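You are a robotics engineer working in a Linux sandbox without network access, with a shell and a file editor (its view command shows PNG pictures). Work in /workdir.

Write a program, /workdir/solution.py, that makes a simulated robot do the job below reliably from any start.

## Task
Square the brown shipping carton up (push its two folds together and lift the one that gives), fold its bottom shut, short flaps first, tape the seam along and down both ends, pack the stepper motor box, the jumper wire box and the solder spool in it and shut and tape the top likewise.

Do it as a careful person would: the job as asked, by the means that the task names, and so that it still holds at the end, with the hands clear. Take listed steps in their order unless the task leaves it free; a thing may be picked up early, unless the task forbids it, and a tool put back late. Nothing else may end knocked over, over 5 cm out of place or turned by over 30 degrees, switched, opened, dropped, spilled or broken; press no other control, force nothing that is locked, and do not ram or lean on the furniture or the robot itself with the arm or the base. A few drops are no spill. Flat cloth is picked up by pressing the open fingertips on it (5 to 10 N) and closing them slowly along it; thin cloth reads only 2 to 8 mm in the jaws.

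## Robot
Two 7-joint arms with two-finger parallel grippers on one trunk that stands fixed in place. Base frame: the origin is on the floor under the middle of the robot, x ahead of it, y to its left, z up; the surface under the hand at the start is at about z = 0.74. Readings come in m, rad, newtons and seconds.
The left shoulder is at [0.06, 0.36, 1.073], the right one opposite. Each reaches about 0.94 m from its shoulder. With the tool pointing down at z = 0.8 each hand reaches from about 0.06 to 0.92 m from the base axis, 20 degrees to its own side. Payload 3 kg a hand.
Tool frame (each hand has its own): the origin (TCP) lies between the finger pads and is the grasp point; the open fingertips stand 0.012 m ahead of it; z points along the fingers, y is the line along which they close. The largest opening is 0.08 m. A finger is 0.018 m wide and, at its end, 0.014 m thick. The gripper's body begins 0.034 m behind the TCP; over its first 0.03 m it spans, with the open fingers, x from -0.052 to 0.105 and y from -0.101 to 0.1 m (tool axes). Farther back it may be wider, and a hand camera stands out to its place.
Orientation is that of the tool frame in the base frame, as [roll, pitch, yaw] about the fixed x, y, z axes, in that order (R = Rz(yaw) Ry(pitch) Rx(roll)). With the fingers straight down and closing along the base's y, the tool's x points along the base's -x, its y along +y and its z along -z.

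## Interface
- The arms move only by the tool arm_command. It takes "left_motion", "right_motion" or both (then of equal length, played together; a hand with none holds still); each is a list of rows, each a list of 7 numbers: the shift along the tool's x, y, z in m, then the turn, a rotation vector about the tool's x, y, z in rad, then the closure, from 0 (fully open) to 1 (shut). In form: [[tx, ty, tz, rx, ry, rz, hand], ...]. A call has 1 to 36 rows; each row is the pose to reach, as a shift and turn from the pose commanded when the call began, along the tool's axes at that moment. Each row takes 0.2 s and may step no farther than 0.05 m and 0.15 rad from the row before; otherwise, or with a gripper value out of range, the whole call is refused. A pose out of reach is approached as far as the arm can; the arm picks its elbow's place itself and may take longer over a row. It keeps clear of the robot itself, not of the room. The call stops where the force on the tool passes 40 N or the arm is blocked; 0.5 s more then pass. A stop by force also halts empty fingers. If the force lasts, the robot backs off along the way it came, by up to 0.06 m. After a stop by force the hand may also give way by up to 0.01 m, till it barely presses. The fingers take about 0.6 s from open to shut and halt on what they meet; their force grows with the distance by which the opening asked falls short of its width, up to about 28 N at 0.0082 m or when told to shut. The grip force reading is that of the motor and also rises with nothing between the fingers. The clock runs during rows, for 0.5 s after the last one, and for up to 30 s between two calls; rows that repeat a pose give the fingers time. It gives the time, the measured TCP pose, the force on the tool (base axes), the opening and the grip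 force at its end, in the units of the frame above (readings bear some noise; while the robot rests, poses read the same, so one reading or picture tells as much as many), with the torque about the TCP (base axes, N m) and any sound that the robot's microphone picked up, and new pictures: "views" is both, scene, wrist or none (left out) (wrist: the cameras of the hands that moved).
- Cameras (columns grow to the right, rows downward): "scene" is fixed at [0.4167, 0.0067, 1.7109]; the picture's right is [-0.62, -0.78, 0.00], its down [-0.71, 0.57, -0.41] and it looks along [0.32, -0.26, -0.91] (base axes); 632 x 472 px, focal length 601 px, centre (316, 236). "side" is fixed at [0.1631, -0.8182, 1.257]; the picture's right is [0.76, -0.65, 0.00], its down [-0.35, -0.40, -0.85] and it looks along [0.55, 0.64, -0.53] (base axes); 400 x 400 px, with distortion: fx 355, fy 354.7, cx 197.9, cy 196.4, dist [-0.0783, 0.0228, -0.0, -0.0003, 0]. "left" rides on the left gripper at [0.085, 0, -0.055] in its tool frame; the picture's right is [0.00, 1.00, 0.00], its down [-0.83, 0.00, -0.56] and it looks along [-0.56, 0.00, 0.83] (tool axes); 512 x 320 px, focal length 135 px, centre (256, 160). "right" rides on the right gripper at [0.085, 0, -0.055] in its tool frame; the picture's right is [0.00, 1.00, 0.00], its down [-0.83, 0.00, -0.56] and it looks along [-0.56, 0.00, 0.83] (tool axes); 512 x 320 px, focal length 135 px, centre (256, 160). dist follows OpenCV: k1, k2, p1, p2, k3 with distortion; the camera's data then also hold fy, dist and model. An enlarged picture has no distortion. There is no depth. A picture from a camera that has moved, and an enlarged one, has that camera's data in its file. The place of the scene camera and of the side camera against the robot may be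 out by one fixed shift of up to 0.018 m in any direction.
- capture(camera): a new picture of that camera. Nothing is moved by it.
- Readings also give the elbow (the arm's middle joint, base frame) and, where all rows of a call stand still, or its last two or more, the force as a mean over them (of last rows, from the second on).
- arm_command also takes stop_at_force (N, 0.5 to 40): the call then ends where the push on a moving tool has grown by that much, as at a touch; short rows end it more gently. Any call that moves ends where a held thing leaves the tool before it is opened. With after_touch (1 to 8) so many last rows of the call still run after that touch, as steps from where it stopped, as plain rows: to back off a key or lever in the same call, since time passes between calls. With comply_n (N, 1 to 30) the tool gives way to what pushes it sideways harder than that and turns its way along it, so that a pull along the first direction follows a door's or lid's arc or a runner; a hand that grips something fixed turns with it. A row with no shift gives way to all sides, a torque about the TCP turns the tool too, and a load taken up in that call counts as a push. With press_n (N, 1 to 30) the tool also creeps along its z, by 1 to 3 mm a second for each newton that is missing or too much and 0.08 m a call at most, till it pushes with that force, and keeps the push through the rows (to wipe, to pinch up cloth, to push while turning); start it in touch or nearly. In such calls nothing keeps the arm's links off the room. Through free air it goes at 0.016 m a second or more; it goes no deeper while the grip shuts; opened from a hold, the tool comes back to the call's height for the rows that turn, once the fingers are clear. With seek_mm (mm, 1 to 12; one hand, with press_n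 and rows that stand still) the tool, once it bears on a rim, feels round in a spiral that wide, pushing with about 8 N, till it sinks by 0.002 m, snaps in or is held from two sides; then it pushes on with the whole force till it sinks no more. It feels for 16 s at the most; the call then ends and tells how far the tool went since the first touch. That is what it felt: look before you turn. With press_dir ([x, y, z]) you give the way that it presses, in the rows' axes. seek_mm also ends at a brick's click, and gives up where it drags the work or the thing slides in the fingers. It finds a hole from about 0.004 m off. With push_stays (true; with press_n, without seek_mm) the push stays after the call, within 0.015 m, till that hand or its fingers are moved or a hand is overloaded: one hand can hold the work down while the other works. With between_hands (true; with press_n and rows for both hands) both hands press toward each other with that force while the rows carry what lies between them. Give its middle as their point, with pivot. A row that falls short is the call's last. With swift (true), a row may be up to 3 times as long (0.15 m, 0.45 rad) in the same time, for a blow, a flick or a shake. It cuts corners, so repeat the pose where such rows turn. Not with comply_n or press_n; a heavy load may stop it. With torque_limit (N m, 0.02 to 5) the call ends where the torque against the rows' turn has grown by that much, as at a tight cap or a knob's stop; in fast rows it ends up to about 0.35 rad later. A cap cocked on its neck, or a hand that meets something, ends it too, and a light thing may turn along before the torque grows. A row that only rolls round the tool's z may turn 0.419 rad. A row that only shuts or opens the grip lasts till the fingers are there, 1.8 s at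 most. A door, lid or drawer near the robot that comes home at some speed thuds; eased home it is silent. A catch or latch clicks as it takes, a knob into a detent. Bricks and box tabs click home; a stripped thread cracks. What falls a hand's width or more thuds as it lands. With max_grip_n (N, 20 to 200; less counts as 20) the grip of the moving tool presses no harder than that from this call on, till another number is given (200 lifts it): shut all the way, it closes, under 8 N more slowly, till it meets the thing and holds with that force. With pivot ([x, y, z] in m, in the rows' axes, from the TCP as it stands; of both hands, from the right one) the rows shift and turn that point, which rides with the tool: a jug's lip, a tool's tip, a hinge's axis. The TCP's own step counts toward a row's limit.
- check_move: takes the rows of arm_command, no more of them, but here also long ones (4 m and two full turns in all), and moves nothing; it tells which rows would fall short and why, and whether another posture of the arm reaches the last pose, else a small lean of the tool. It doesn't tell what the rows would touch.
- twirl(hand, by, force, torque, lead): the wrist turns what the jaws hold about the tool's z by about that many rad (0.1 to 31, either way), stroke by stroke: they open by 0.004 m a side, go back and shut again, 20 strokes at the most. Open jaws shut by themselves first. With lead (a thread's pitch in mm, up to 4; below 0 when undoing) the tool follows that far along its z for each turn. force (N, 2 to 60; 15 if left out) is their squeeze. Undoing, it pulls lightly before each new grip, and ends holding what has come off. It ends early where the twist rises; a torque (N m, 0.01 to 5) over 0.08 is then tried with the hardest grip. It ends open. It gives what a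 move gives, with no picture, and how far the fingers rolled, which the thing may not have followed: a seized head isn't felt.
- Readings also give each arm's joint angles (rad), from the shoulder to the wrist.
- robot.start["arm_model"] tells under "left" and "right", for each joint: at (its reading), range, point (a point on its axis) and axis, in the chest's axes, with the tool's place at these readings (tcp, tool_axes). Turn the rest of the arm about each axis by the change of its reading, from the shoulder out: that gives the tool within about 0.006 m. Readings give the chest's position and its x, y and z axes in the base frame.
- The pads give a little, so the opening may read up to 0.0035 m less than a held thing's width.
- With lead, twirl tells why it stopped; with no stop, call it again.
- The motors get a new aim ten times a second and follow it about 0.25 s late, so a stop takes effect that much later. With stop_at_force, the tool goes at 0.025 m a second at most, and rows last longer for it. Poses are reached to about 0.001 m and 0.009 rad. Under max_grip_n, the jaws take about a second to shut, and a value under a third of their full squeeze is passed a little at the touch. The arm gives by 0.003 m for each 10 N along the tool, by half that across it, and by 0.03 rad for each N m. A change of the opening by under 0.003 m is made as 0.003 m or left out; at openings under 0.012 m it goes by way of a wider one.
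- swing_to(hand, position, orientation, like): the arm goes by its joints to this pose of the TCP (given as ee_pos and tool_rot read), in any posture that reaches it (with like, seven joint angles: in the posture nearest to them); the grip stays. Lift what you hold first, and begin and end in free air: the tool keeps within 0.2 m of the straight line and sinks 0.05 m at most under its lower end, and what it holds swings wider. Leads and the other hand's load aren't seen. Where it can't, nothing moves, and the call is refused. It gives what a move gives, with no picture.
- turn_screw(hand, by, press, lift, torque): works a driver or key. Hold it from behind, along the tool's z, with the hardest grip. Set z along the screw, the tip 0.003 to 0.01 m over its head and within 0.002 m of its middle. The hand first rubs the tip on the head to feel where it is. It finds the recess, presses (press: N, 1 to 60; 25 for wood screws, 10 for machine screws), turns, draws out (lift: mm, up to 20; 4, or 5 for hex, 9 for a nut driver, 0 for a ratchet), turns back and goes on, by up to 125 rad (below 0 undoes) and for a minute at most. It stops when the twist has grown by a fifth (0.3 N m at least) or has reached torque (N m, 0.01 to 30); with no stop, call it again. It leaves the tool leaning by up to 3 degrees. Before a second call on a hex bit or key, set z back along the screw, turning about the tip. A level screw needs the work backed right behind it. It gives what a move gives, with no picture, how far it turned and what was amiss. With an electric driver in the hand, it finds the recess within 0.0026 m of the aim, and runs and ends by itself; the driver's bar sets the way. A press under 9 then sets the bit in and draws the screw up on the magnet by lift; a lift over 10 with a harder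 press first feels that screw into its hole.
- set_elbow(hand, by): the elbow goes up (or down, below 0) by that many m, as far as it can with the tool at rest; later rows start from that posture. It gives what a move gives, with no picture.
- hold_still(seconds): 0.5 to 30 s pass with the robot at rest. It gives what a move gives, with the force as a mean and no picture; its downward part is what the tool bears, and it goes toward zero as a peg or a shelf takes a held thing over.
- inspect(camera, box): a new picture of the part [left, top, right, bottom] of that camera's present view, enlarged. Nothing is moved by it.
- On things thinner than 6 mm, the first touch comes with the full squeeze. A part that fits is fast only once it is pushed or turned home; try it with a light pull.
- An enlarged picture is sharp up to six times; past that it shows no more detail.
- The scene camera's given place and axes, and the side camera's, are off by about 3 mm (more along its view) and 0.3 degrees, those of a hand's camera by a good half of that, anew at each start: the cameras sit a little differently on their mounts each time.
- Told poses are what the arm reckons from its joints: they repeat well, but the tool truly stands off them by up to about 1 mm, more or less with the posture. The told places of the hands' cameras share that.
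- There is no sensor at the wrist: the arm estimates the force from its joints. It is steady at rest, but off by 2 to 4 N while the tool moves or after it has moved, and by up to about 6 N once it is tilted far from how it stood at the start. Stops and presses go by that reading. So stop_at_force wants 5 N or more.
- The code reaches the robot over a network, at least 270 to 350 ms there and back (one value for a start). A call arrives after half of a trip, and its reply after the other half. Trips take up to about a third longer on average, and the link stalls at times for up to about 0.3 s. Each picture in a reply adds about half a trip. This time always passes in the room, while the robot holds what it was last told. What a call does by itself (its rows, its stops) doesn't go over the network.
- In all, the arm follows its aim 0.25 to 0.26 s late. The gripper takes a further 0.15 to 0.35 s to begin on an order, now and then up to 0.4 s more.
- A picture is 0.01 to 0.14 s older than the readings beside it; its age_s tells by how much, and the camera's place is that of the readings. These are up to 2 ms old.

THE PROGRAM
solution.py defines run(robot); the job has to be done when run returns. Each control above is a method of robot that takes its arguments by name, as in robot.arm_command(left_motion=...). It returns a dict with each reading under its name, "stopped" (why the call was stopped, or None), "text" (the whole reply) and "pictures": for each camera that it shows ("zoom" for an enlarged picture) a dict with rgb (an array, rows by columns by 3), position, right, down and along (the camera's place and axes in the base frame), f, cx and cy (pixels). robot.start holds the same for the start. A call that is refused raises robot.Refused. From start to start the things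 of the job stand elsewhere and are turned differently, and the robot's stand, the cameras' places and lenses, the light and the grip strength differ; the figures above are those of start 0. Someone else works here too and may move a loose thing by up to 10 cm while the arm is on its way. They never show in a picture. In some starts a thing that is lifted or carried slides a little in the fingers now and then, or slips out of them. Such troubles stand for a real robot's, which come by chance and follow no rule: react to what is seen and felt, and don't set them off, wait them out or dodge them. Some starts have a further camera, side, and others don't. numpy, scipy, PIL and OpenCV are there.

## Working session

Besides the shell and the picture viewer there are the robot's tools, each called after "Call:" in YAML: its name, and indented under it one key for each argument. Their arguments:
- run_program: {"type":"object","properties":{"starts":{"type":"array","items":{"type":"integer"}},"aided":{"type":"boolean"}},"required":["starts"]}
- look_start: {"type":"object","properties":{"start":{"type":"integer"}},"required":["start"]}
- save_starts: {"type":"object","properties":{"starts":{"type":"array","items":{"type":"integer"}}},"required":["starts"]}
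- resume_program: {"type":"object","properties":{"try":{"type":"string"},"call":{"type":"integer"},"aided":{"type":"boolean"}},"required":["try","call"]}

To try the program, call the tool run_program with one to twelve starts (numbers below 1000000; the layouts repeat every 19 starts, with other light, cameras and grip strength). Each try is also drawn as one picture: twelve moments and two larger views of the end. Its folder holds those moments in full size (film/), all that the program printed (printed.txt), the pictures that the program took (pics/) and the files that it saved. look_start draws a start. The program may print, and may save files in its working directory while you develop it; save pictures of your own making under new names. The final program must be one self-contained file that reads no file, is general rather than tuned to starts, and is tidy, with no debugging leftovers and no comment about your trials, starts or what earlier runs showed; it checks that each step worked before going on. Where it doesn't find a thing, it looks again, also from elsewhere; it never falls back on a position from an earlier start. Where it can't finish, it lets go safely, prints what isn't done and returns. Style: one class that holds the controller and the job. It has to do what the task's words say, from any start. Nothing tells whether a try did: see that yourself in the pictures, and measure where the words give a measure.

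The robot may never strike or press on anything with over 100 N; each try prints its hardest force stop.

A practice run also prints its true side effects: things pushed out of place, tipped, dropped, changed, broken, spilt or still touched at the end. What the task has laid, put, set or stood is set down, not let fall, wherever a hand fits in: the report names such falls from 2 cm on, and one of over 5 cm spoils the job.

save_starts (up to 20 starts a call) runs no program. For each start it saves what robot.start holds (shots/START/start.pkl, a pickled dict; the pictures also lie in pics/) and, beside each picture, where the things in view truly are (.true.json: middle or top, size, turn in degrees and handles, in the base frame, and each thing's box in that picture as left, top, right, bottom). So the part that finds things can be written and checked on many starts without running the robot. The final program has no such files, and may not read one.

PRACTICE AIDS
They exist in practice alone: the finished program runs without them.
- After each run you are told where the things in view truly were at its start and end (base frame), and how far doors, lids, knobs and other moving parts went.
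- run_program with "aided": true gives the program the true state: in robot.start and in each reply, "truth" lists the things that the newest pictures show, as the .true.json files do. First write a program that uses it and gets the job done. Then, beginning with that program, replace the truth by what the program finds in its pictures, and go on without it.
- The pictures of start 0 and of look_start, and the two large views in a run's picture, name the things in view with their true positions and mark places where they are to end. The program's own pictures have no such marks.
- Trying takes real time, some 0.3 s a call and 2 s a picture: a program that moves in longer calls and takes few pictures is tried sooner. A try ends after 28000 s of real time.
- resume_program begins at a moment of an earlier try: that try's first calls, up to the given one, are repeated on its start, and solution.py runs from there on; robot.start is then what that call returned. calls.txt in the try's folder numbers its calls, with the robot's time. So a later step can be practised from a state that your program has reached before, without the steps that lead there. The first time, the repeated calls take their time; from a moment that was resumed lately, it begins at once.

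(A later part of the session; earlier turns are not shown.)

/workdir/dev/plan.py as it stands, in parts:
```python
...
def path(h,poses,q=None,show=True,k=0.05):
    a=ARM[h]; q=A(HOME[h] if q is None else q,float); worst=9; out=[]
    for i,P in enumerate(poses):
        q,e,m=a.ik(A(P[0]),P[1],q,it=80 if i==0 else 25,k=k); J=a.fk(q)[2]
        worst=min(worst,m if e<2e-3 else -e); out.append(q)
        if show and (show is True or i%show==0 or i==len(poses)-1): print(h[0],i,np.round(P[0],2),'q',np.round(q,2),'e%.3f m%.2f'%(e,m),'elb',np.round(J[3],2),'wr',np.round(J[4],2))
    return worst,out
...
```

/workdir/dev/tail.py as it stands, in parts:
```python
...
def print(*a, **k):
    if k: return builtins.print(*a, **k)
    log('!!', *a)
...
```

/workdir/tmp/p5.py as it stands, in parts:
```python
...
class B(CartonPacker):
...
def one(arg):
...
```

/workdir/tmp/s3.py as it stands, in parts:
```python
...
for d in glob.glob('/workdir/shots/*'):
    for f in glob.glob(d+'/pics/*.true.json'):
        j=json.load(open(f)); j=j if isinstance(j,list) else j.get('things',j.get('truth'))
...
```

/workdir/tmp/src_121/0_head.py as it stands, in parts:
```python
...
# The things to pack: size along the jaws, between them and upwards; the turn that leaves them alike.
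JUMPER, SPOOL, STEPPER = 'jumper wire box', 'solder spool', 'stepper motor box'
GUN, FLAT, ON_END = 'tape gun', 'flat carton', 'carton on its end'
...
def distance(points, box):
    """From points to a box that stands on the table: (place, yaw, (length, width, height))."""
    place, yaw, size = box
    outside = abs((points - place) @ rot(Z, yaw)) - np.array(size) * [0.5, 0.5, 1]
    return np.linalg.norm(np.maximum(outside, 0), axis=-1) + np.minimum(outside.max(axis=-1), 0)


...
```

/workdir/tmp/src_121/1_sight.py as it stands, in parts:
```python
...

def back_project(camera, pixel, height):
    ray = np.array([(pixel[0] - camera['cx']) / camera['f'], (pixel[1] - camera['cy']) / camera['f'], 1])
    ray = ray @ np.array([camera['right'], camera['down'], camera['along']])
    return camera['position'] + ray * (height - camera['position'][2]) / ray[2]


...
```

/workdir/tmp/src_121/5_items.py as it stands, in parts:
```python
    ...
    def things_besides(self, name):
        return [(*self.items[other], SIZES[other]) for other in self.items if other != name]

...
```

View /workdir/tmp/m1.png

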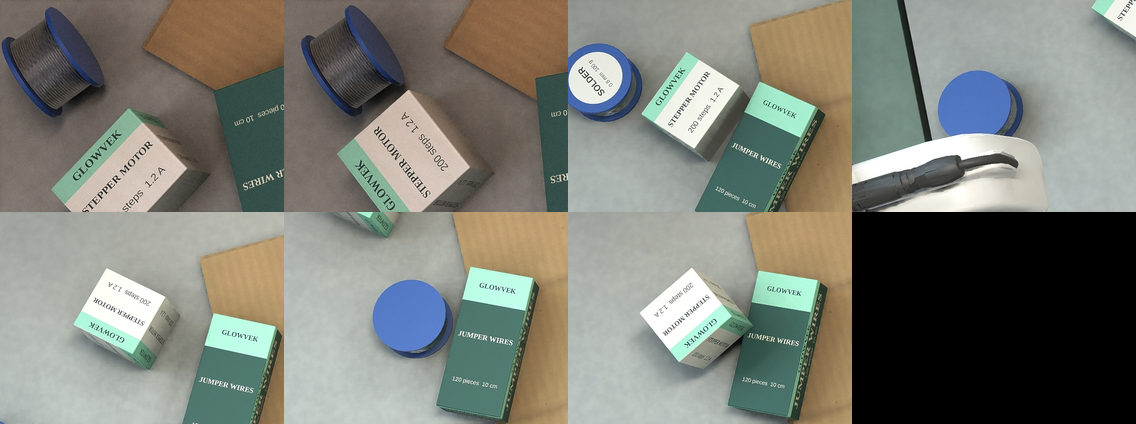

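```bash
cd /workdir; python3 - <<'P'
import sys; sys.path.insert(0,'dev'); from ed import F
f=F('1')
f.rep("""    mint = np.minimum(green, (light + 0.3) / 0.25)
""","""    mint, flange = np.minimum(green, (light + 0.3) / 0.25), np.minimum(blue - red - 0.25, blue - 0.18) / 0.2
    # The middle of the spool's plain underside passes for its label, so that it looks the same either way up.
    label = (cv2.distanceTransform(np.uint8(flange > 0), cv2.DIST_L2, 3) * scale - 0.007) / 0.001
""")
f.rep("""            'green': green, 'mint': mint, 'pale': np.maximum(pale, mint),
            'dark green': np.maximum(green, (-light - 0.75) / 0.3), 'blue': np.minimum(blue - red - 0.25, blue - 0.18) / 0.2}
""","""            'green': green, 'mint': mint, 'pale': np.maximum.reduce([pale, mint, label]),
            'dark green': np.maximum(green, (-light - 0.75) / 0.3), 'blue': np.minimum(flange, -label)}
""")
P
cat > tmp/sp.py <<'P'
import glob,sys,json,re,numpy as np,cv2,warnings
from PIL import Image
warnings.simplefilter('error')
def load(src):
    g={}; exec(''.join(open(f).read() for f in sorted(glob.glob(src+'/[01]_*.py'))),g); return g
O,N=load('tmp/src_121'),load('src')
def pic(f):
    c=json.load(open(f[:-4]+'.json'))
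    for k in('position','right','down','along'): c[k]=np.array(c[k])
    c['rgb']=np.array(Image.open(f).convert('RGB')); return c
def q(g,p,cast,xy,zoom,looks):
    mid=np.r_[xy,.77] if zoom else g['STATION']
    scale=np.clip((mid-p['position'])@p['along'],.08,None)/p['f']
    v=dict(p,scale=scale,**g['colour_maps'](p,cast,scale)); model=g['partial'](g['placed'],g[looks][g['SPOOL']])
    f=g['fit']([v],model,(*xy,0),(.006,.006,0)); return int(100*g['likeness']([v],model(*f))),np.round((f[:2]-xy)*1e3).astype(int).tolist()
if __name__=='__main__':
    d='runs/122_start1025'; fs=sorted(glob.glob(d+'/pics/*.png'),key=lambda f:int(f.split('/')[-1].split('_')[0]))[4:]
    casts=[O['colour_cast'](pic(f)) for f in fs[:2]]; xy=np.array([.677,.218])
    for f in fs:
        p=pic(f); n=int(f.split('/')[-1][:3]); px=O['project'](p,np.r_[xy,.77])
        if n<68 or (px<40).any() or (px>np.array(p['rgb'].shape[1::-1])-40).any(): continue
        cast=casts[int(p['position'][2]<1.5)]
        print(f[-14:-4],'S' if p['position'][2]>1.5 else 'L',*[q(g,p,cast,xy,'zoom' in f,l) for l in('LOOKS','HUES') for g in(O,N)])
P
python3 tmp/sp.py
```

```text
/079_scene S (44, [-7, 10]) (46, [-7, 10]) (49, [-8, 10]) (37, [-7, 11])
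s/080_left L (33, [-20, 4]) (52, [-17, 2]) (52, [-24, 2]) (41, [-17, 3])
s/081_zoom S (42, [-6, 11]) (67, [-7, 10]) (51, [-7, 10]) (66, [-7, 10])
s/082_zoom L (32, [-2, 35]) (75, [-20, 1]) (53, [-19, 1]) (76, [-20, 1])
/085_scene S (54, [-7, 11]) (44, [-5, 10]) (48, [-8, 10]) (34, [-5, 10])
s/086_left L (47, [-21, 0]) (46, [-17, 3]) (52, [-21, -3]) (33, [-14, 6])
s/089_zoom S (52, [-6, 11]) (61, [-7, 10]) (50, [-7, 10]) (62, [-7, 10])
s/090_zoom L (43, [-20, 0]) (62, [-20, 0]) (50, [-19, 0]) (61, [-20, 0])
s/091_zoom S (51, [-7, 11]) (61, [-7, 10]) (49, [-7, 10]) (62, [-7, 11])
s/092_zoom L (42, [-20, 1]) (62, [-20, 0]) (50, [-19, 0]) (61, [-20, 0])
/097_scene S (45, [-7, 11]) (47, [-7, 9]) (49, [-8, 10]) (35, [-8, 9])
s/098_left L (29, [-16, 5]) (44, [-15, 2]) (56, [-27, 7]) (14, [0, -1])
s/101_zoom S (42, [-6, 11]) (66, [-7, 10]) (51, [-7, 10]) (66, [-7, 10])
s/102_zoom L (30, [-3, 39]) (78, [-18, 1]) (52, [-18, 0]) (74, [-18, 0])
s/103_zoom S (41, [-6, 11]) (66, [-7, 10]) (51, [-7, 10]) (66, [-7, 10])
s/104_zoom L (31, [-3, 39]) (78, [-18, 1]) (52, [-18, 0]) (75, [-18, 1])
s/105_zoom S (38, [-6, 11]) (67, [-7, 10]) (51, [-7, 10]) (66, [-7, 10])
s/107_zoom L (31, [-2, 39]) (79, [-18, 1]) (52, [-18, 1]) (75, [-18, 0])Exception ignored in: <_io.FileIO name='tmp/src_121/0_head.py' mode='rb' closefd=True>
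Traceback (most recent call last):
  File "/workdir/tmp/sp.py", line 5, in <genexpr>
    g={}; exec(''.join(open(f).read() for f in sorted(glob.glob(src+'/[01]_*.py'))),g); return g
ResourceWarning: unclosed file <_io.TextIOWrapper name='tmp/src_121/0_head.py' mode='r' encoding='UTF-8'>
Exception ignored in: <_io.FileIO name='tmp/src_121/1_sight.py' mode='rb' closefd=True>
Traceback (most recent call last):
  File "/workdir/tmp/sp.py", line 5, in <genexpr>
    g={}; exec(''.join(open(f).read() for f in sorted(glob.glob(src+'/[01]_*.py'))),g); return g
ResourceWarning: unclosed file <_io.TextIOWrapper name='tmp/src_121/1_sight.py' mode='r' encoding='UTF-8'>
Exception ignored in: <_io.FileIO name='src/0_head.py' mode='rb' closefd=True>
Traceback (most recent call last):
  File "/workdir/tmp/sp.py", line 5, in <genexpr>
    g={}; exec(''.join(open(f).read() for f in sorted(glob.glob(src+'/[01]_*.py'))),g); return g
ResourceWarning: unclosed file <_io.TextIOWrapper name='src/0_head.py' mode='r' encoding='UTF-8'>
Exception ignored in: <_io.FileIO name='src/1_sight.py' mode='rb' closefd=True>
Traceback (most recent call last):
  File "/workdir/tmp/sp.py", line 5, in <genexpr>
    g={}; exec(''.join(open(f).read() for f in sorted(glob.glob(src+'/[01]_*.py'))),g); return g
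ResourceWarning: unclosed file <_io.TextIOWrapper name='src/1_sight.py' mode='r' encoding='UTF-8'>
Exception ignored in: <_io.FileIO name='runs/122_start1025/pics/004_scene.json' mode='rb' closefd=True>
Traceback (most recent call last):
  File "/workdir/tmp/sp.py", line 8, in pic
    c=json.load(open(f[:-4]+'.json'))
ResourceWarning: unclosed file <_io.TextIOWrapper name='runs/122_start1025/pics/004_scene.json' mode='r' encoding='UTF-8'>
Exception ignored in: <_io.FileIO name='runs/122_start1025/pics/005_left.json' mode='rb' closefd=True>
Traceback (most recent call last):
  File "/workdir/tmp/sp.py", line 8, in pic
    c=json.load(open(f[:-4]+'.json'))
ResourceWarning: unclosed file <_io.TextIOWrapper name='runs/122_start1025/pics/005_left.json' mode='r' encoding='UTF-8'>
Exception ignored in: <_io.FileIO name='runs/122_start1025/pics/004_scene.json' mode='rb' closefd=True>
Traceback (most recent call last):
  File "/workdir/tmp/sp.py", line 8, in pic
    c=json.load(open(f[:-4]+'.json'))
ResourceWarning: unclosed file <_io.TextIOWrapper name='runs/122_start1025/pics/004_scene.json' mode='r' encoding='UTF-8'>
Exception ignored in: <_io.FileIO name='runs/122_start1025/pics/005_left.json' mode='rb' closefd=True>
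Traceback (most recent call last):
  File "/workdir/tmp/sp.py", line 8, in pic
    c=json.load(open(f[:-4]+'.json'))
ResourceWarning: unclosed file <_io.TextIOWrapper name='runs/122_start1025/pics/005_left.json' mode='r' encoding='UTF-8'>
Exception ignored in: <_io.FileIO name='runs/122_start1025/pics/006_right.json' mode='rb' closefd=True>
Traceback (most recent call last):
  File "/workdir/tmp/sp.py", line 8, in pic
    c=json.load(open(f[:-4]+'.json'))
ResourceWarning: unclosed file <_io.TextIOWrapper name='runs/122_start1025/pics/006_right.json' mode='r' encoding='UTF-8'>
Exception ignored in: <_io.FileIO name='runs/122_start1025/pics/008_scene.json' mode='rb' closefd=True>
Traceback (most recent call last):
  File "/workdir/tmp/sp.py", line 8, in pic
    c=json.load(open(f[:-4]+'.json'))
ResourceWarning: unclosed file <_io.TextIOWrapper name='runs/122_start1025/pics/008_scene.json' mode='r' encoding='UTF-8'>
Exception ignored in: <_io.FileIO name='runs/122_start1025/pics/009_left.json' mode='rb' closefd=True>
Traceback (most recent call last):
  File "/workdir/tmp/sp.py", line 8, in pic
    c=json.load(open(f[:-4]+'.json'))
ResourceWarning: unclosed file <_io.TextIOWrapper name='runs/122_start1025/pics/009_left.json' mode='r' encoding='UTF-8'>
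Exception ignored in: <_io.FileIO name='runs/122_start1025/pics/010_right.json' mode='rb' closefd=True>
Traceback (most recent call last):
  File "/workdir/tmp/sp.py", line 8, in pic
    c=json.load(open(f[:-4]+'.json'))
ResourceWarning: unclosed file <_io.TextIOWrapper name='runs/122_start1025/pics/010_right.json' mode='r' encoding='UTF-8'>
Exception ignored in: <_io.FileIO name='runs/122_start1025/pics/011_zoom.json' mode='rb' closefd=True>
Traceback (most recent call last):
  File "/workdir/tmp/sp.py", line 8, in pic
    c=json.load(open(f[:-4]+'.json'))
ResourceWarning: unclosed file <_io.TextIOWrapper name='runs/122_start1025/pics/011_zoom.json' mode='r' encoding='UTF-8'>
Exception ignored in: <_io.FileIO name='runs/122_start1025/pics/012_zoom.json' mode='rb' closefd=True>
Traceback (most recent call last):
  File "/workdir/tmp/sp.py", line 8, in pic
    c=json.load(open(f[:-4]+'.json'))
ResourceWarning: unclosed file <_io.TextIOWrapper name='runs/122_start1025/pics/012_zoom.json' mode='r' encoding='UTF-8'>
Exception ignored in: <_io.FileIO name='runs/122_start1025/pics/013_zoom.json' mode='rb' closefd=True>
Traceback (most recent call last):
  File "/workdir/tmp/sp.py", line 8, in pic
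    c=json.load(open(f[:-4]+'.json'))
ResourceWarning: unclosed file <_io.TextIOWrapper name='runs/122_start1025/pics/013_zoom.json' mode='r' encoding='UTF-8'>
Exception ignored in: <_io.FileIO name='runs/122_start1025/pics/015_scene.json' mode='rb' closefd=True>
Traceback (most recent call last):
  File "/workdir/tmp/sp.py", line 8, in pic
    c=json.load(open(f[:-4]+'.json'))
ResourceWarning: unclosed file <_io.TextIOWrapper name='runs/122_start1025/pics/015_scene.json' mode='r' encoding='UTF-8'>
Exception ignored in: <_io.FileIO name='runs/122_start1025/pics/016_left.json' mode='rb' closefd=True>
Traceback (most recent call last):
  File "/workdir/tmp/sp.py", line 8, in pic
    c=json.load(open(f[:-4]+'.json'))
ResourceWarning: unclosed file <_io.TextIOWrapper name='runs/122_start1025/pics/016_left.json' mode='r' encoding='UTF-8'>
Exception ignored in: <_io.FileIO name='runs/122_start1025/pics/017_zoom.json' mode='rb' closefd=True>
Traceback (most recent call last):
  File "/workdir/tmp/sp.py", line 8, in pic
    c=json.load(open(f[:-4]+'.json'))
ResourceWarning: unclosed file <_io.TextIOWrapper name='runs/122_start1025/pics/017_zoom.json' mode='r' encoding='UTF-8'>
Exception ignored in: <_io.FileIO name='runs/122_start1025/pics/018_zoom.json' mode='rb' closefd=True>
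Traceback (most recent call last):
  File "/workdir/tmp/sp.py", line 8, in pic
    c=json.load(open(f[:-4]+'.json'))
ResourceWarning: unclosed file <_io.TextIOWrapper name='runs/122_start1025/pics/018_zoom.json' mode='r' encoding='UTF-8'>
Exception ignored in: <_io.FileIO name='runs/122_start1025/pics/020_scene.json' mode='rb' closefd=True>
Traceback (most recent call last):
  File "/workdir/tmp/sp.py", line 8, in pic
    c=json.load(open(f[:-4]+'.json'))
ResourceWarning: unclosed file <_io.TextIOWrapper name='runs/122_start1025/pics/020_scene.json' mode='r' encoding='UTF-8'>
Exception ignored in: <_io.FileIO name='runs/122_start1025/pics/021_left.json' mode='rb' closefd=True>
Traceback (most recent call last):
  File "/workdir/tmp/sp.py", line 8, in pic
    c=json.load(open(f[:-4]+'.json'))
ResourceWarning: unclosed file <_io.TextIOWrapper name='runs/122_start1025/pics/021_left.json' mode='r' encoding='UTF-8'>
Exception ignored in: <_io.FileIO name='runs/122_start1025/pics/022_zoom.json' mode='rb' closefd=True>
Traceback (most recent call last):
  File "/workdir/tmp/sp.py", line 8, in pic
    c=json.load(open(f[:-4]+'.json'))
ResourceWarning: unclosed file <_io.TextIOWrapper name='runs/122_start1025/pics/022_zoom.json' mode='r' encoding='UTF-8'>
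Exception ignored in: <_io.FileIO name='runs/122_start1025/pics/023_zoom.json' mode='rb' closefd=True>
Traceback (most recent call last):
  File "/workdir/tmp/sp.py", line 8, in pic
    c=json.load(open(f[:-4]+'.json'))
ResourceWarning: unclosed file <_io.TextIOWrapper name='runs/122_start1025/pics/023_zoom.json' mode='r' encoding='UTF-8'>
Exception ignored in: <_io.FileIO name='runs/122_start1025/pics/025_scene.json' mode='rb' closefd=True>
Traceback (most recent call last):
  File "/workdir/tmp/sp.py", line 8, in pic
    c=json.load(open(f[:-4]+'.json'))
ResourceWarning: unclosed file <_io.TextIOWrapper name='runs/122_start1025/pics/025_scene.json' mode='r' encoding='UTF-8'>
Exception ignored in: <_io.FileIO name='runs/122_start1025/pics/026_left.json' mode='rb' closefd=True>
Traceback (most recent call last):
  File "/workdir/tmp/sp.py", line 8, in pic
    c=json.load(open(f[:-4]+'.json'))
ResourceWarning: unclosed file <_io.TextIOWrapper name='runs/122_start1025/pics/026_left.json' mode='r' encoding='UTF-8'>
Exception ignored in: <_io.FileIO name='runs/122_start1025/pics/027_zoom.json' mode='rb' closefd=True>
Traceback (most recent call last):
  File "/workdir/tmp/sp.py", line 8, in pic
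    c=json.load(open(f[:-4]+'.json'))
ResourceWarning: unclosed file <_io.TextIOWrapper name='runs/122_start1025/pics/027_zoom.json' mode='r' encoding='UTF-8'>
Exception ignored in: <_io.FileIO name='runs/122_start1025/pics/028_zoom.json' mode='rb' closefd=True>
Traceback (most recent call last):
  File "/workdir/tmp/sp.py", line 8, in pic
    c=json.load(open(f[:-4]+'.json'))
ResourceWarning: unclosed file <_io.TextIOWrapper name='runs/122_start1025/pics/028_zoom.json' mode='r' encoding='UTF-8'>
Exception ignored in: <_io.FileIO name='runs/122_start1025/pics/031_zoom.json' mode='rb' closefd=True>
Traceback (most recent call last):
  File "/workdir/tmp/sp.py", line 8, in pic
    c=json.load(open(f[:-4]+'.json'))
ResourceWarning: unclosed file <_io.TextIOWrapper name='runs/122_start1025/pics/031_zoom.json' mode='r' encoding='UTF-8'>
Exception ignored in: <_io.FileIO name='runs/122_start1025/pics/046_zoom.json' mode='rb' closefd=True>
Traceback (most recent call last):
  File "/workdir/tmp/sp.py", line 8, in pic
    c=json.load(open(f[:-4]+'.json'))
ResourceWarning: unclosed file <_io.TextIOWrapper name='runs/122_start1025/pics/046_zoom.json' mode='r' encoding='UTF-8'>
Exception ignored in: <_io.FileIO name='runs/122_start1025/pics/047_zoom.json' mode='rb' closefd=True>
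Traceback (most recent call last):
  File "/workdir/tmp/sp.py", line 8, in pic
    c=json.load(open(f[:-4]+'.json'))
ResourceWarning: unclosed file <_io.TextIOWrapper name='runs/122_start1025/pics/047_zoom.json' mode='r' encoding='UTF-8'>
Exception ignored in: <_io.FileIO name='runs/122_start1025/pics/048_zoom.json' mode='rb' closefd=True>
Traceback (most recent call last):
  File "/workdir/tmp/sp.py", line 8, in pic
    c=json.load(open(f[:-4]+'.json'))
ResourceWarning: unclosed file <_io.TextIOWrapper name='runs/122_start1025/pics/048_zoom.json' mode='r' encoding='UTF-8'>
Exception ignored in: <_io.FileIO name='runs/122_start1025/pics/049_zoom.json' mode='rb' closefd=True>
Traceback (most recent call last):
  File "/workdir/tmp/sp.py", line 8, in pic
    c=json.load(open(f[:-4]+'.json'))
ResourceWarning: unclosed file <_io.TextIOWrapper name='runs/122_start1025/pics/049_zoom.json' mode='r' encoding='UTF-8'>
Exception ignored in: <_io.FileIO name='runs/122_start1025/pics/050_zoom.json' mode='rb' closefd=True>
Traceback (most recent call last):
  File "/workdir/tmp/sp.py", line 8, in pic
    c=json.load(open(f[:-4]+'.json'))
ResourceWarning: unclosed file <_io.TextIOWrapper name='runs/122_start1025/pics/050_zoom.json' mode='r' encoding='UTF-8'>
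Exception ignored in: <_io.FileIO name='runs/122_start1025/pics/051_zoom.json' mode='rb' closefd=True>
Traceback (most recent call last):
  File "/workdir/tmp/sp.py", line 8, in pic
    c=json.load(open(f[:-4]+'.json'))
ResourceWarning: unclosed file <_io.TextIOWrapper name='runs/122_start1025/pics/051_zoom.json' mode='r' encoding='UTF-8'>
Exception ignored in: <_io.FileIO name='runs/122_start1025/pics/052_zoom.json' mode='rb' closefd=True>
Traceback (most recent call last):
  File "/workdir/tmp/sp.py", line 8, in pic
    c=json.load(open(f[:-4]+'.json'))
ResourceWarning: unclosed file <_io.TextIOWrapper name='runs/122_start1025/pics/052_zoom.json' mode='r' encoding='UTF-8'>
Exception ignored in: <_io.FileIO name='runs/122_start1025/pics/053_zoom.json' mode='rb' closefd=True>
Traceback (most recent call last):
  File "/workdir/tmp/sp.py", line 8, in pic
    c=json.load(open(f[:-4]+'.json'))
ResourceWarning: unclosed file <_io.TextIOWrapper name='runs/122_start1025/pics/053_zoom.json' mode='r' encoding='UTF-8'>
Exception ignored in: <_io.FileIO name='runs/122_start1025/pics/055_zoom.json' mode='rb' closefd=True>
Traceback (most recent call last):
  File "/workdir/tmp/sp.py", line 8, in pic
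    c=json.load(open(f[:-4]+'.json'))
ResourceWarning: unclosed file <_io.TextIOWrapper name='runs/122_start1025/pics/055_zoom.json' mode='r' encoding='UTF-8'>
Exception ignored in: <_io.FileIO name='runs/122_start1025/pics/058_zoom.json' mode='rb' closefd=True>
Traceback (most recent call last):
  File "/workdir/tmp/sp.py", line 8, in pic
    c=json.load(open(f[:-4]+'.json'))
ResourceWarning: unclosed file <_io.TextIOWrapper name='runs/122_start1025/pics/058_zoom.json' mode='r' encoding='UTF-8'>
Exception ignored in: <_io.FileIO name='runs/122_start1025/pics/070_zoom.json' mode='rb' closefd=True>
Traceback (most recent call last):
  File "/workdir/tmp/sp.py", line 8, in pic
    c=json.load(open(f[:-4]+'.json'))
ResourceWarning: unclosed file <_io.TextIOWrapper name='runs/122_start1025/pics/070_zoom.json' mode='r' encoding='UTF-8'>
Exception ignored in: <_io.FileIO name='runs/122_start1025/pics/071_zoom.json' mode='rb' closefd=True>
Traceback (most recent call last):
  File "/workdir/tmp/sp.py", line 8, in pic
    c=json.load(open(f[:-4]+'.json'))
ResourceWarning: unclosed file <_io.TextIOWrapper name='runs/122_start1025/pics/071_zoom.json' mode='r' encoding='UTF-8'>
Exception ignored in: <_io.FileIO name='runs/122_start1025/pics/072_zoom.json' mode='rb' closefd=True>
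Traceback (most recent call last):
  File "/workdir/tmp/sp.py", line 8, in pic
    c=json.load(open(f[:-4]+'.json'))
ResourceWarning: unclosed file <_io.TextIOWrapper name='runs/122_start1025/pics/072_zoom.json' mode='r' encoding='UTF-8'>
Exception ignored in: <_io.FileIO name='runs/122_start1025/pics/073_zoom.json' mode='rb' closefd=True>
Traceback (most recent call last):
  File "/workdir/tmp/sp.py", line 8, in pic
    c=json.load(open(f[:-4]+'.json'))
ResourceWarning: unclosed file <_io.TextIOWrapper name='runs/122_start1025/pics/073_zoom.json' mode='r' encoding='UTF-8'>
Exception ignored in: <_io.FileIO name='runs/122_start1025/pics/074_zoom.json' mode='rb' closefd=True>
Traceback (most recent call last):
  File "/workdir/tmp/sp.py", line 8, in pic
    c=json.load(open(f[:-4]+'.json'))
ResourceWarning: unclosed file <_io.TextIOWrapper name='runs/122_start1025/pics/074_zoom.json' mode='r' encoding='UTF-8'>
Exception ignored in: <_io.FileIO name='runs/122_start1025/pics/075_zoom.json' mode='rb' closefd=True>
Traceback (most recent call last):
  File "/workdir/tmp/sp.py", line 8, in pic
    c=json.load(open(f[:-4]+'.json'))
ResourceWarning: unclosed file <_io.TextIOWrapper name='runs/122_start1025/pics/075_zoom.json' mode='r' encoding='UTF-8'>
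Exception ignored in: <_io.FileIO name='runs/122_start1025/pics/077_zoom.json' mode='rb' closefd=True>
Traceback (most recent call last):
  File "/workdir/tmp/sp.py", line 8, in pic
    c=json.load(open(f[:-4]+'.json'))
ResourceWarning: unclosed file <_io.TextIOWrapper name='runs/122_start1025/pics/077_zoom.json' mode='r' encoding='UTF-8'>
Exception ignored in: <_io.FileIO name='runs/122_start1025/pics/079_scene.json' mode='rb' closefd=True>
Traceback (most recent call last):
  File "/workdir/tmp/sp.py", line 8, in pic
    c=json.load(open(f[:-4]+'.json'))
ResourceWarning: unclosed file <_io.TextIOWrapper name='runs/122_start1025/pics/079_scene.json' mode='r' encoding='UTF-8'>
Exception ignored in: <_io.FileIO name='runs/122_start1025/pics/080_left.json' mode='rb' closefd=True>
Traceback (most recent call last):
  File "/workdir/tmp/sp.py", line 8, in pic
    c=json.load(open(f[:-4]+'.json'))
ResourceWarning: unclosed file <_io.TextIOWrapper name='runs/122_start1025/pics/080_left.json' mode='r' encoding='UTF-8'>
Exception ignored in: <_io.FileIO name='runs/122_start1025/pics/081_zoom.json' mode='rb' closefd=True>
Traceback (most recent call last):
  File "/workdir/tmp/sp.py", line 8, in pic
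    c=json.load(open(f[:-4]+'.json'))
ResourceWarning: unclosed file <_io.TextIOWrapper name='runs/122_start1025/pics/081_zoom.json' mode='r' encoding='UTF-8'>
Exception ignored in: <_io.FileIO name='runs/122_start1025/pics/082_zoom.json' mode='rb' closefd=True>
Traceback (most recent call last):
  File "/workdir/tmp/sp.py", line 8, in pic
    c=json.load(open(f[:-4]+'.json'))
ResourceWarning: unclosed file <_io.TextIOWrapper name='runs/122_start1025/pics/082_zoom.json' mode='r' encoding='UTF-8'>
Exception ignored in: <_io.FileIO name='runs/122_start1025/pics/085_scene.json' mode='rb' closefd=True>
Traceback (most recent call last):
  File "/workdir/tmp/sp.py", line 8, in pic
    c=json.load(open(f[:-4]+'.json'))
ResourceWarning: unclosed file <_io.TextIOWrapper name='runs/122_start1025/pics/085_scene.json' mode='r' encoding='UTF-8'>
Exception ignored in: <_io.FileIO name='runs/122_start1025/pics/086_left.json' mode='rb' closefd=True>
Traceback (most recent call last):
  File "/workdir/tmp/sp.py", line 8, in pic
    c=json.load(open(f[:-4]+'.json'))
ResourceWarning: unclosed file <_io.TextIOWrapper name='runs/122_start1025/pics/086_left.json' mode='r' encoding='UTF-8'>
Exception ignored in: <_io.FileIO name='runs/122_start1025/pics/087_zoom.json' mode='rb' closefd=True>
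Traceback (most recent call last):
  File "/workdir/tmp/sp.py", line 8, in pic
    c=json.load(open(f[:-4]+'.json'))
ResourceWarning: unclosed file <_io.TextIOWrapper name='runs/122_start1025/pics/087_zoom.json' mode='r' encoding='UTF-8'>
Exception ignored in: <_io.FileIO name='runs/122_start1025/pics/088_zoom.json' mode='rb' closefd=True>
Traceback (most recent call last):
  File "/workdir/tmp/sp.py", line 8, in pic
    c=json.load(open(f[:-4]+'.json'))
ResourceWarning: unclosed file <_io.TextIOWrapper name='runs/122_start1025/pics/088_zoom.json' mode='r' encoding='UTF-8'>
Exception ignored in: <_io.FileIO name='runs/122_start1025/pics/089_zoom.json' mode='rb' closefd=True>
Traceback (most recent call last):
  File "/workdir/tmp/sp.py", line 8, in pic
    c=json.load(open(f[:-4]+'.json'))
ResourceWarning: unclosed file <_io.TextIOWrapper name='runs/122_start1025/pics/089_zoom.json' mode='r' encoding='UTF-8'>
Exception ignored in: <_io.FileIO name='runs/122_start1025/pics/090_zoom.json' mode='rb' closefd=True>
Traceback (most recent call last):
  File "/workdir/tmp/sp.py", line 8, in pic
    c=json.load(open(f[:-4]+'.json'))
ResourceWarning: unclosed file <_io.TextIOWrapper name='runs/122_start1025/pics/090_zoom.json' mode='r' encoding='UTF-8'>
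Exception ignored in: <_io.FileIO name='runs/122_start1025/pics/091_zoom.json' mode='rb' closefd=True>
Traceback (most recent call last):
  File "/workdir/tmp/sp.py", line 8, in pic
    c=json.load(open(f[:-4]+'.json'))
ResourceWarning: unclosed file <_io.TextIOWrapper name='runs/122_start1025/pics/091_zoom.json' mode='r' encoding='UTF-8'>
Exception ignored in: <_io.FileIO name='runs/122_start1025/pics/092_zoom.json' mode='rb' closefd=True>
Traceback (most recent call last):
  File "/workdir/tmp/sp.py", line 8, in pic
    c=json.load(open(f[:-4]+'.json'))
ResourceWarning: unclosed file <_io.TextIOWrapper name='runs/122_start1025/pics/092_zoom.json' mode='r' encoding='UTF-8'>
Exception ignored in: <_io.FileIO name='runs/122_start1025/pics/097_scene.json' mode='rb' closefd=True>
Traceback (most recent call last):
  File "/workdir/tmp/sp.py", line 8, in pic
    c=json.load(open(f[:-4]+'.json'))
ResourceWarning: unclosed file <_io.TextIOWrapper name='runs/122_start1025/pics/097_scene.json' mode='r' encoding='UTF-8'>
Exception ignored in: <_io.FileIO name='runs/122_start1025/pics/098_left.json' mode='rb' closefd=True>
Traceback (most recent call last):
  File "/workdir/tmp/sp.py", line 8, in pic
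    c=json.load(open(f[:-4]+'.json'))
ResourceWarning: unclosed file <_io.TextIOWrapper name='runs/122_start1025/pics/098_left.json' mode='r' encoding='UTF-8'>
Exception ignored in: <_io.FileIO name='runs/122_start1025/pics/099_zoom.json' mode='rb' closefd=True>
Traceback (most recent call last):
  File "/workdir/tmp/sp.py", line 8, in pic
    c=json.load(open(f[:-4]+'.json'))
ResourceWarning: unclosed file <_io.TextIOWrapper name='runs/122_start1025/pics/099_zoom.json' mode='r' encoding='UTF-8'>
Exception ignored in: <_io.FileIO name='runs/122_start1025/pics/100_zoom.json' mode='rb' closefd=True>
Traceback (most recent call last):
  File "/workdir/tmp/sp.py", line 8, in pic
    c=json.load(open(f[:-4]+'.json'))
ResourceWarning: unclosed file <_io.TextIOWrapper name='runs/122_start1025/pics/100_zoom.json' mode='r' encoding='UTF-8'>
Exception ignored in: <_io.FileIO name='runs/122_start1025/pics/101_zoom.json' mode='rb' closefd=True>
Traceback (most recent call last):
  File "/workdir/tmp/sp.py", line 8, in pic
    c=json.load(open(f[:-4]+'.json'))
ResourceWarning: unclosed file <_io.TextIOWrapper name='runs/122_start1025/pics/101_zoom.json' mode='r' encoding='UTF-8'>
Exception ignored in: <_io.FileIO name='runs/122_start1025/pics/102_zoom.json' mode='rb' closefd=True>
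Traceback (most recent call last):
  File "/workdir/tmp/sp.py", line 8, in pic
    c=json.load(open(f[:-4]+'.json'))
ResourceWarning: unclosed file <_io.TextIOWrapper name='runs/122_start1025/pics/102_zoom.json' mode='r' encoding='UTF-8'>
Exception ignored in: <_io.FileIO name='runs/122_start1025/pics/103_zoom.json' mode='rb' closefd=True>
Traceback (most recent call last):
  File "/workdir/tmp/sp.py", line 8, in pic
    c=json.load(open(f[:-4]+'.json'))
ResourceWarning: unclosed file <_io.TextIOWrapper name='runs/122_start1025/pics/103_zoom.json' mode='r' encoding='UTF-8'>
Exception ignored in: <_io.FileIO name='runs/122_start1025/pics/104_zoom.json' mode='rb' closefd=True>
Traceback (most recent call last):
  File "/workdir/tmp/sp.py", line 8, in pic
    c=json.load(open(f[:-4]+'.json'))
ResourceWarning: unclosed file <_io.TextIOWrapper name='runs/122_start1025/pics/104_zoom.json' mode='r' encoding='UTF-8'>
Exception ignored in: <_io.FileIO name='runs/122_start1025/pics/105_zoom.json' mode='rb' closefd=True>
Traceback (most recent call last):
  File "/workdir/tmp/sp.py", line 8, in pic
    c=json.load(open(f[:-4]+'.json'))
ResourceWarning: unclosed file <_io.TextIOWrapper name='runs/122_start1025/pics/105_zoom.json' mode='r' encoding='UTF-8'>
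Exception ignored in: <_io.FileIO name='runs/122_start1025/pics/107_zoom.json' mode='rb' closefd=True>
Traceback (most recent call last):
  File "/workdir/tmp/sp.py", line 8, in pic
    c=json.load(open(f[:-4]+'.json'))
ResourceWarning: unclosed file <_io.TextIOWrapper name='runs/122_start1025/pics/107_zoom.json' mode='r' encoding='UTF-8'>
Exception ignored in: <_io.FileIO name='runs/122_start1025/pics/108_zoom.json' mode='rb' closefd=True>
Traceback (most recent call last):
  File "/workdir/tmp/sp.py", line 8, in pic
    c=json.load(open(f[:-4]+'.json'))
ResourceWarning: unclosed file <_io.TextIOWrapper name='runs/122_start1025/pics/108_zoom.json' mode='r' encoding='UTF-8'>
```

```bash
cd /workdir; sed -i "/simplefilter/d" tmp/sp.py; python3 - <<'P'
import sys; sys.path.insert(0,'dev'); from ed import F
F('1').rep("(cv2.distanceTransform(np.uint8(flange > 0), cv2.DIST_L2, 3) * scale - 0.007) / 0.001","((cv2.distanceTransform(np.uint8(flange > 0), cv2.DIST_L2, 3) - 0.5) * scale - 0.0075) / 0.001")
P
python3 tmp/sp.py 2>&1 | sed -E 's/, \[[^]]*\]//g' | tail -18 | paste - - ; cat > tmp/sp2.py <<'P'
import sys; sys.path.insert(0,'tmp'); from sp import *
R=[]
for f in sorted(glob.glob('shots/*/pics/*.true.json')):
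    if 'side' in f: continue
    T=json.load(open(f)); T=T if isinstance(T,list) else T['things']
    t=[x for x in T if x['name']=='solder spool']
    if not t: continue
    p=pic(f.replace('.true.json','.png')); cast=O['colour_cast'](p); xy=np.array(t[0]['centre'][:2])
    R.append([q(g,p,cast,xy,False,'LOOKS')[0] for g in(O,N)])
R=np.array(R); print('wide',len(R),np.percentile(R[:,0],[5,25,50,90]),'change',np.percentile(R[:,1]-R[:,0],[0,2,10,50,100]))
R=[]
for d in sorted(glob.glob('runs/12[12]_start*')):
    if d.endswith('1025'): continue
    fs=sorted(glob.glob(d+'/pics/*.png'),key=lambda f:int(f.split('/')[-1].split('_')[0]))[4:]
    casts=[O['colour_cast'](pic(f)) for f in fs[:2]]
    for f in fs:
        if 'zoom' not in f: continue
        p=pic(f); cast=casts[int(p['position'][2]<1.5)]; t=O['tints'](p)-cast
        b=(np.minimum(t[...,1]-t[...,0]-.25,t[...,1]-.18)>0)
        if b.mean()<.012: continue
        ys,xs=np.nonzero(b); c=O['back_project'](p,(xs.mean(),ys.mean()),.77)
        if abs(xs.mean()/b.shape[1]-.5)>.15 or abs(ys.mean()/b.shape[0]-.5)>.15: continue
        r=[q(g,p,cast,c[:2],True,'HUES') for g in(O,N)]
        if r[0][0]>45: R.append([r[0][0],r[1][0],np.abs(np.subtract(r[0][1],r[1][1])).max()])
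R=np.array(R); print('zoom',len(R),np.percentile(R[:,0],[5,25,50,90]),'change',np.percentile(R[:,1]-R[:,0],[0,2,10,50,100]),R[:,2].max())
P
python3 tmp/sp2.py 2>&1 | tail -5
```

```text
/079_scene S (44) (53) (49) (45)	s/080_left L (33) (53) (52) (51)
s/081_zoom S (42) (71) (51) (73)	s/082_zoom L (32) (76) (53) (77)
/085_scene S (54) (49) (48) (42)	s/086_left L (47) (45) (52) (34)
s/089_zoom S (52) (64) (50) (69)	s/090_zoom L (43) (66) (50) (68)
s/091_zoom S (51) (64) (49) (68)	s/092_zoom L (42) (66) (50) (67)
/097_scene S (45) (54) (49) (46)	s/098_left L (29) (52) (56) (53)
s/101_zoom S (42) (70) (51) (72)	s/102_zoom L (30) (77) (52) (73)
s/103_zoom S (41) (70) (51) (72)	s/104_zoom L (31) (77) (52) (73)
s/105_zoom S (38) (71) (51) (73)	s/107_zoom L (31) (77) (52) (73)
wide 240 [44.9 60.  68.  77.1] change [-3.   -1.22 -0.1   0.   10.  ]
zoom 384 [69. 74. 77. 80.] change [0. 0. 0. 0. 0.] 0
```

```bash
cd /workdir; cat tmp/p5.py | head -50; for f in $(grep -al 'left hand): the held thing left' runs/*/log.txt | grep -v '/123'); do grep -a '^#.*left hand): the held thing left' $f | sed -E 's/^#[0-9]+ t[0-9]+ ([a-z_]+).*row ([0-9]+).*/\1 \2/' ; done | sort | uniq -c | sort -k2,2 -k3n | paste - - - - - -
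```

```text
"""pure planning test"""
import sys,time,glob,os; sys.path.insert(0,'/workdir/dev'); sys.path.insert(0,'/workdir/tmp')
os.environ['OMP_NUM_THREADS']='1'
import warnings; warnings.simplefilter('ignore')
from p1 import layout
exec(''.join(open(f).read() for f in sorted(glob.glob('/workdir/src/[0-9]_*.py'))))
class B(CartonPacker):
    def __init__(s): s.o=''; s.n=0; s.aim={h:(HOME[h],down(0)) for h in SIDES}
    def confirm(s,*a): pass
    def move(s,*a,**k): pass
    def slide_item(s,name,shift,hand,*a): s.o+=f' >{hand[0]}{name[:2]}{np.round((s.items[name][0]+shift)[:2]*100).astype(int)}'; s.n+=1
    def shift_item(s,m,g,sp,boxes): s.o+=f' {m[:2]}{np.round(sp[0][:2]*100).astype(int)}{sp[1]}/{g[1]}'; s.n+=1
def random_layout(rng):
    while True:
        base=layout(int(rng.integers(19))); flat=(base[1][0]+np.r_[rng.normal(0,.03,2),0],base[1][1]+rng.normal(0,15)); it={}; boxes=[(*flat,(.37,.25,.013))]
        for n in STACK:
            for _ in range(100):
                p=layout(int(rng.integers(19)))[0][list(STACK)[rng.integers(3)]][0]+np.r_[rng.normal(0,.02,2),0]; y=rng.uniform(-180,180)
                if p[1]<.21 and min(distance(outline(n,p,y),x).min() for x in boxes)>.025 and (p[0]<.85 or p[1]>.05): it[n]=p,y; boxes.append((p,y,SIZES[n])); break
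        if len(it)==3: return it,flat,None
layout0=cache(layout); layout=lambda s:(dict(layout0(s)[0]),*layout0(s)[1:])
def jolt(b,n,rng,boxes):
    for _ in range(200):
        p=b.items[n][0]+rot(Z,rng.uniform(0,360))@X*rng.uniform(.05,.1); o=outline(n,p,b.items[n][1])
        if min(distance(o,x).min() for x in b.things_besides(n)+boxes)>.01 and (p[0]<.84 or p[1]>.12) and p[1]<.26 and np.hypot(p[0]-.06,p[1]-.36)<.89:
            b.items[n]=p,b.items[n][1]; b.o+=f' MOVED{n[:2]}{np.round(p[:2]*100).astype(int)}{b.items[n][1]:.0f}'; return
def one(arg):
    s,seed=arg; rng=np.random.default_rng([seed,s])
    it,flat,T=layout(s) if s<19 else random_layout(rng); t0=time.time(); b=B(); b.items=it; b.o=f'{s:2d}.{seed}'; b.carton=STATION,22
    if s>18: b.o+=''.join(f' {n[:2]}({p[0]:.2f},{p[1]:.2f},{y:.0f})' for n,(p,y) in it.items())+':'
    pa=flat_path(*flat); pa+=flat_path(*pa[-1]); b.flat_lane=[(*p,(.37,.25,.013)) for p in pa]
    if seed%2: jolt(b,list(STACK)[rng.integers(3)],rng,b.flat_lane[:1])
    try:
      for k in range(9):
        if not b.in_the_way(): break
        b.make_way(b.in_the_way,b.flat_lane[:1],True)
      else: raise RuntimeError('aside')
      b.o+=' ||'; moved=rng.integers(3) if seed and seed%2==0 else -1
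      for i,n in enumerate(STACK):
        if i==moved: jolt(b,n,rng,[(STATION,22,(.23,.16,.1))])
        for k in range(7):
            if b.packing_grasp(n): break
            b.make_way(lambda: [] if b.packing_grasp(n) else [n],OPEN_CARTON,False)
        else: raise RuntimeError(n[:2])
        del b.items[n]
    except RuntimeError as e: b.o+=' FAIL '+str(e)
    return b.o+f' t{time.time()-t0:.0f}',b.n
if __name__=='__main__':
    import multiprocessing as mp
    R=list(mp.Pool(2).imap(one,eval(sys.argv[1])))
      1 carry 1	      1 carry 2	      1 carry 3	      1 carry 5	      1 carry 13	      1 lower_into 1
      1 lower_into 3	      5 lower_into 4	      4 lower_into 5	      3 lower_into 7	      1 lower_into 10	      1 main 4
      1 shift_item 3	      5 shift_item 4	      1 shift_item 5	      1 shift_item 6	      1 shift_item 7	      2 shift_item 8
      1 shift_item 9	      1 shift_item 11	      2 shift_item 13	      1 shift_item 18	      5 take_item 2	
```

```bash
cd /workdir; cat > tmp/p9.py <<'P'
import sys; sys.path.insert(0,'/workdir/tmp')
import p5; from p5 import *
def shift_item(s,m,g,sp,boxes):
    a,e=s.items[m][0],sp[0]; n=max(2,int(np.linalg.norm(e-a)/.024)); tr=np.linspace(a,e,n)
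    ds=[distance(tr+Z*.005,b) for b in s.things_besides(m)]; d=np.min(ds,axis=0) if ds else np.ones(n)
    rows=n/2+3; s.o+=f' {m[:2]}[{np.linalg.norm(e-a)*100:.0f}cm {(d<0.0).sum()}/{(d<.025).sum()}]'; s.st+=np.array([rows,(d<0).sum()/2,(d<.025).sum()/2])
B.shift_item=shift_item; B.st=np.zeros(3)
for s in range(19): print(one((s,0))[0])
print(B.st)
P
python3 tmp/p9.py 2>&1 | cut -c1-150
```

```text
 0.0 ju[11cm 0/0] so[23cm 0/0] st[23cm 0/0] || t4
 1.0 ju[20cm 0/0] so[19cm 0/0] >lst[71 -5] st[13cm 0/0] || t20
 2.0 ju[17cm 0/0] so[18cm 0/2] >lst[77  3] st[5cm 0/0] || t23
 3.0 >lju[76 19] ju[2cm 0/0] so[28cm 0/0] st[19cm 0/0] || t16
 4.0 ju[23cm 0/0] so[15cm 0/0] st[15cm 0/0] || t3
 5.0 ju[30cm 1/3] so[27cm 0/0] st[5cm 0/0] || t3
 6.0 ju[33cm 0/4] >lst[56  9] >lst[59  9] so[11cm 0/0] st[17cm 0/0] || t16
 7.0 st[4cm 0/0] || t1
 8.0 so[25cm 0/1] >lju[70  8] st[11cm 0/0] >lju[65  4] ju[18cm 0/0] || t14
 9.0 >lju[71 16] ju[8cm 0/0] so[11cm 0/0] st[27cm 0/0] || t21
10.0 ju[23cm 0/0] so[34cm 0/0] st[18cm 0/0] || t3
11.0 ju[19cm 0/1] so[7cm 0/0] st[18cm 0/0] || t4
12.0 ju[21cm 0/0] so[26cm 0/0] st[27cm 0/0] || t3
13.0 >lju[80 18] ju[3cm 0/0] st[23cm 0/0] || t4
14.0 ju[18cm 0/0] so[35cm 0/0] st[21cm 0/0] || t3
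15.0 ju[23cm 0/0] so[20cm 0/2] st[16cm 0/2] || t3
16.0 so[14cm 0/0] ju[27cm 0/3] >lst[84 10] st[10cm 0/0] || t24
17.0 ju[14cm 0/0] so[20cm 0/0] st[24cm 0/0] || t3
18.0 ju[33cm 0/3] so[20cm 0/0] st[18cm 0/0] || t3
[361.5   0.5  10.5]
```

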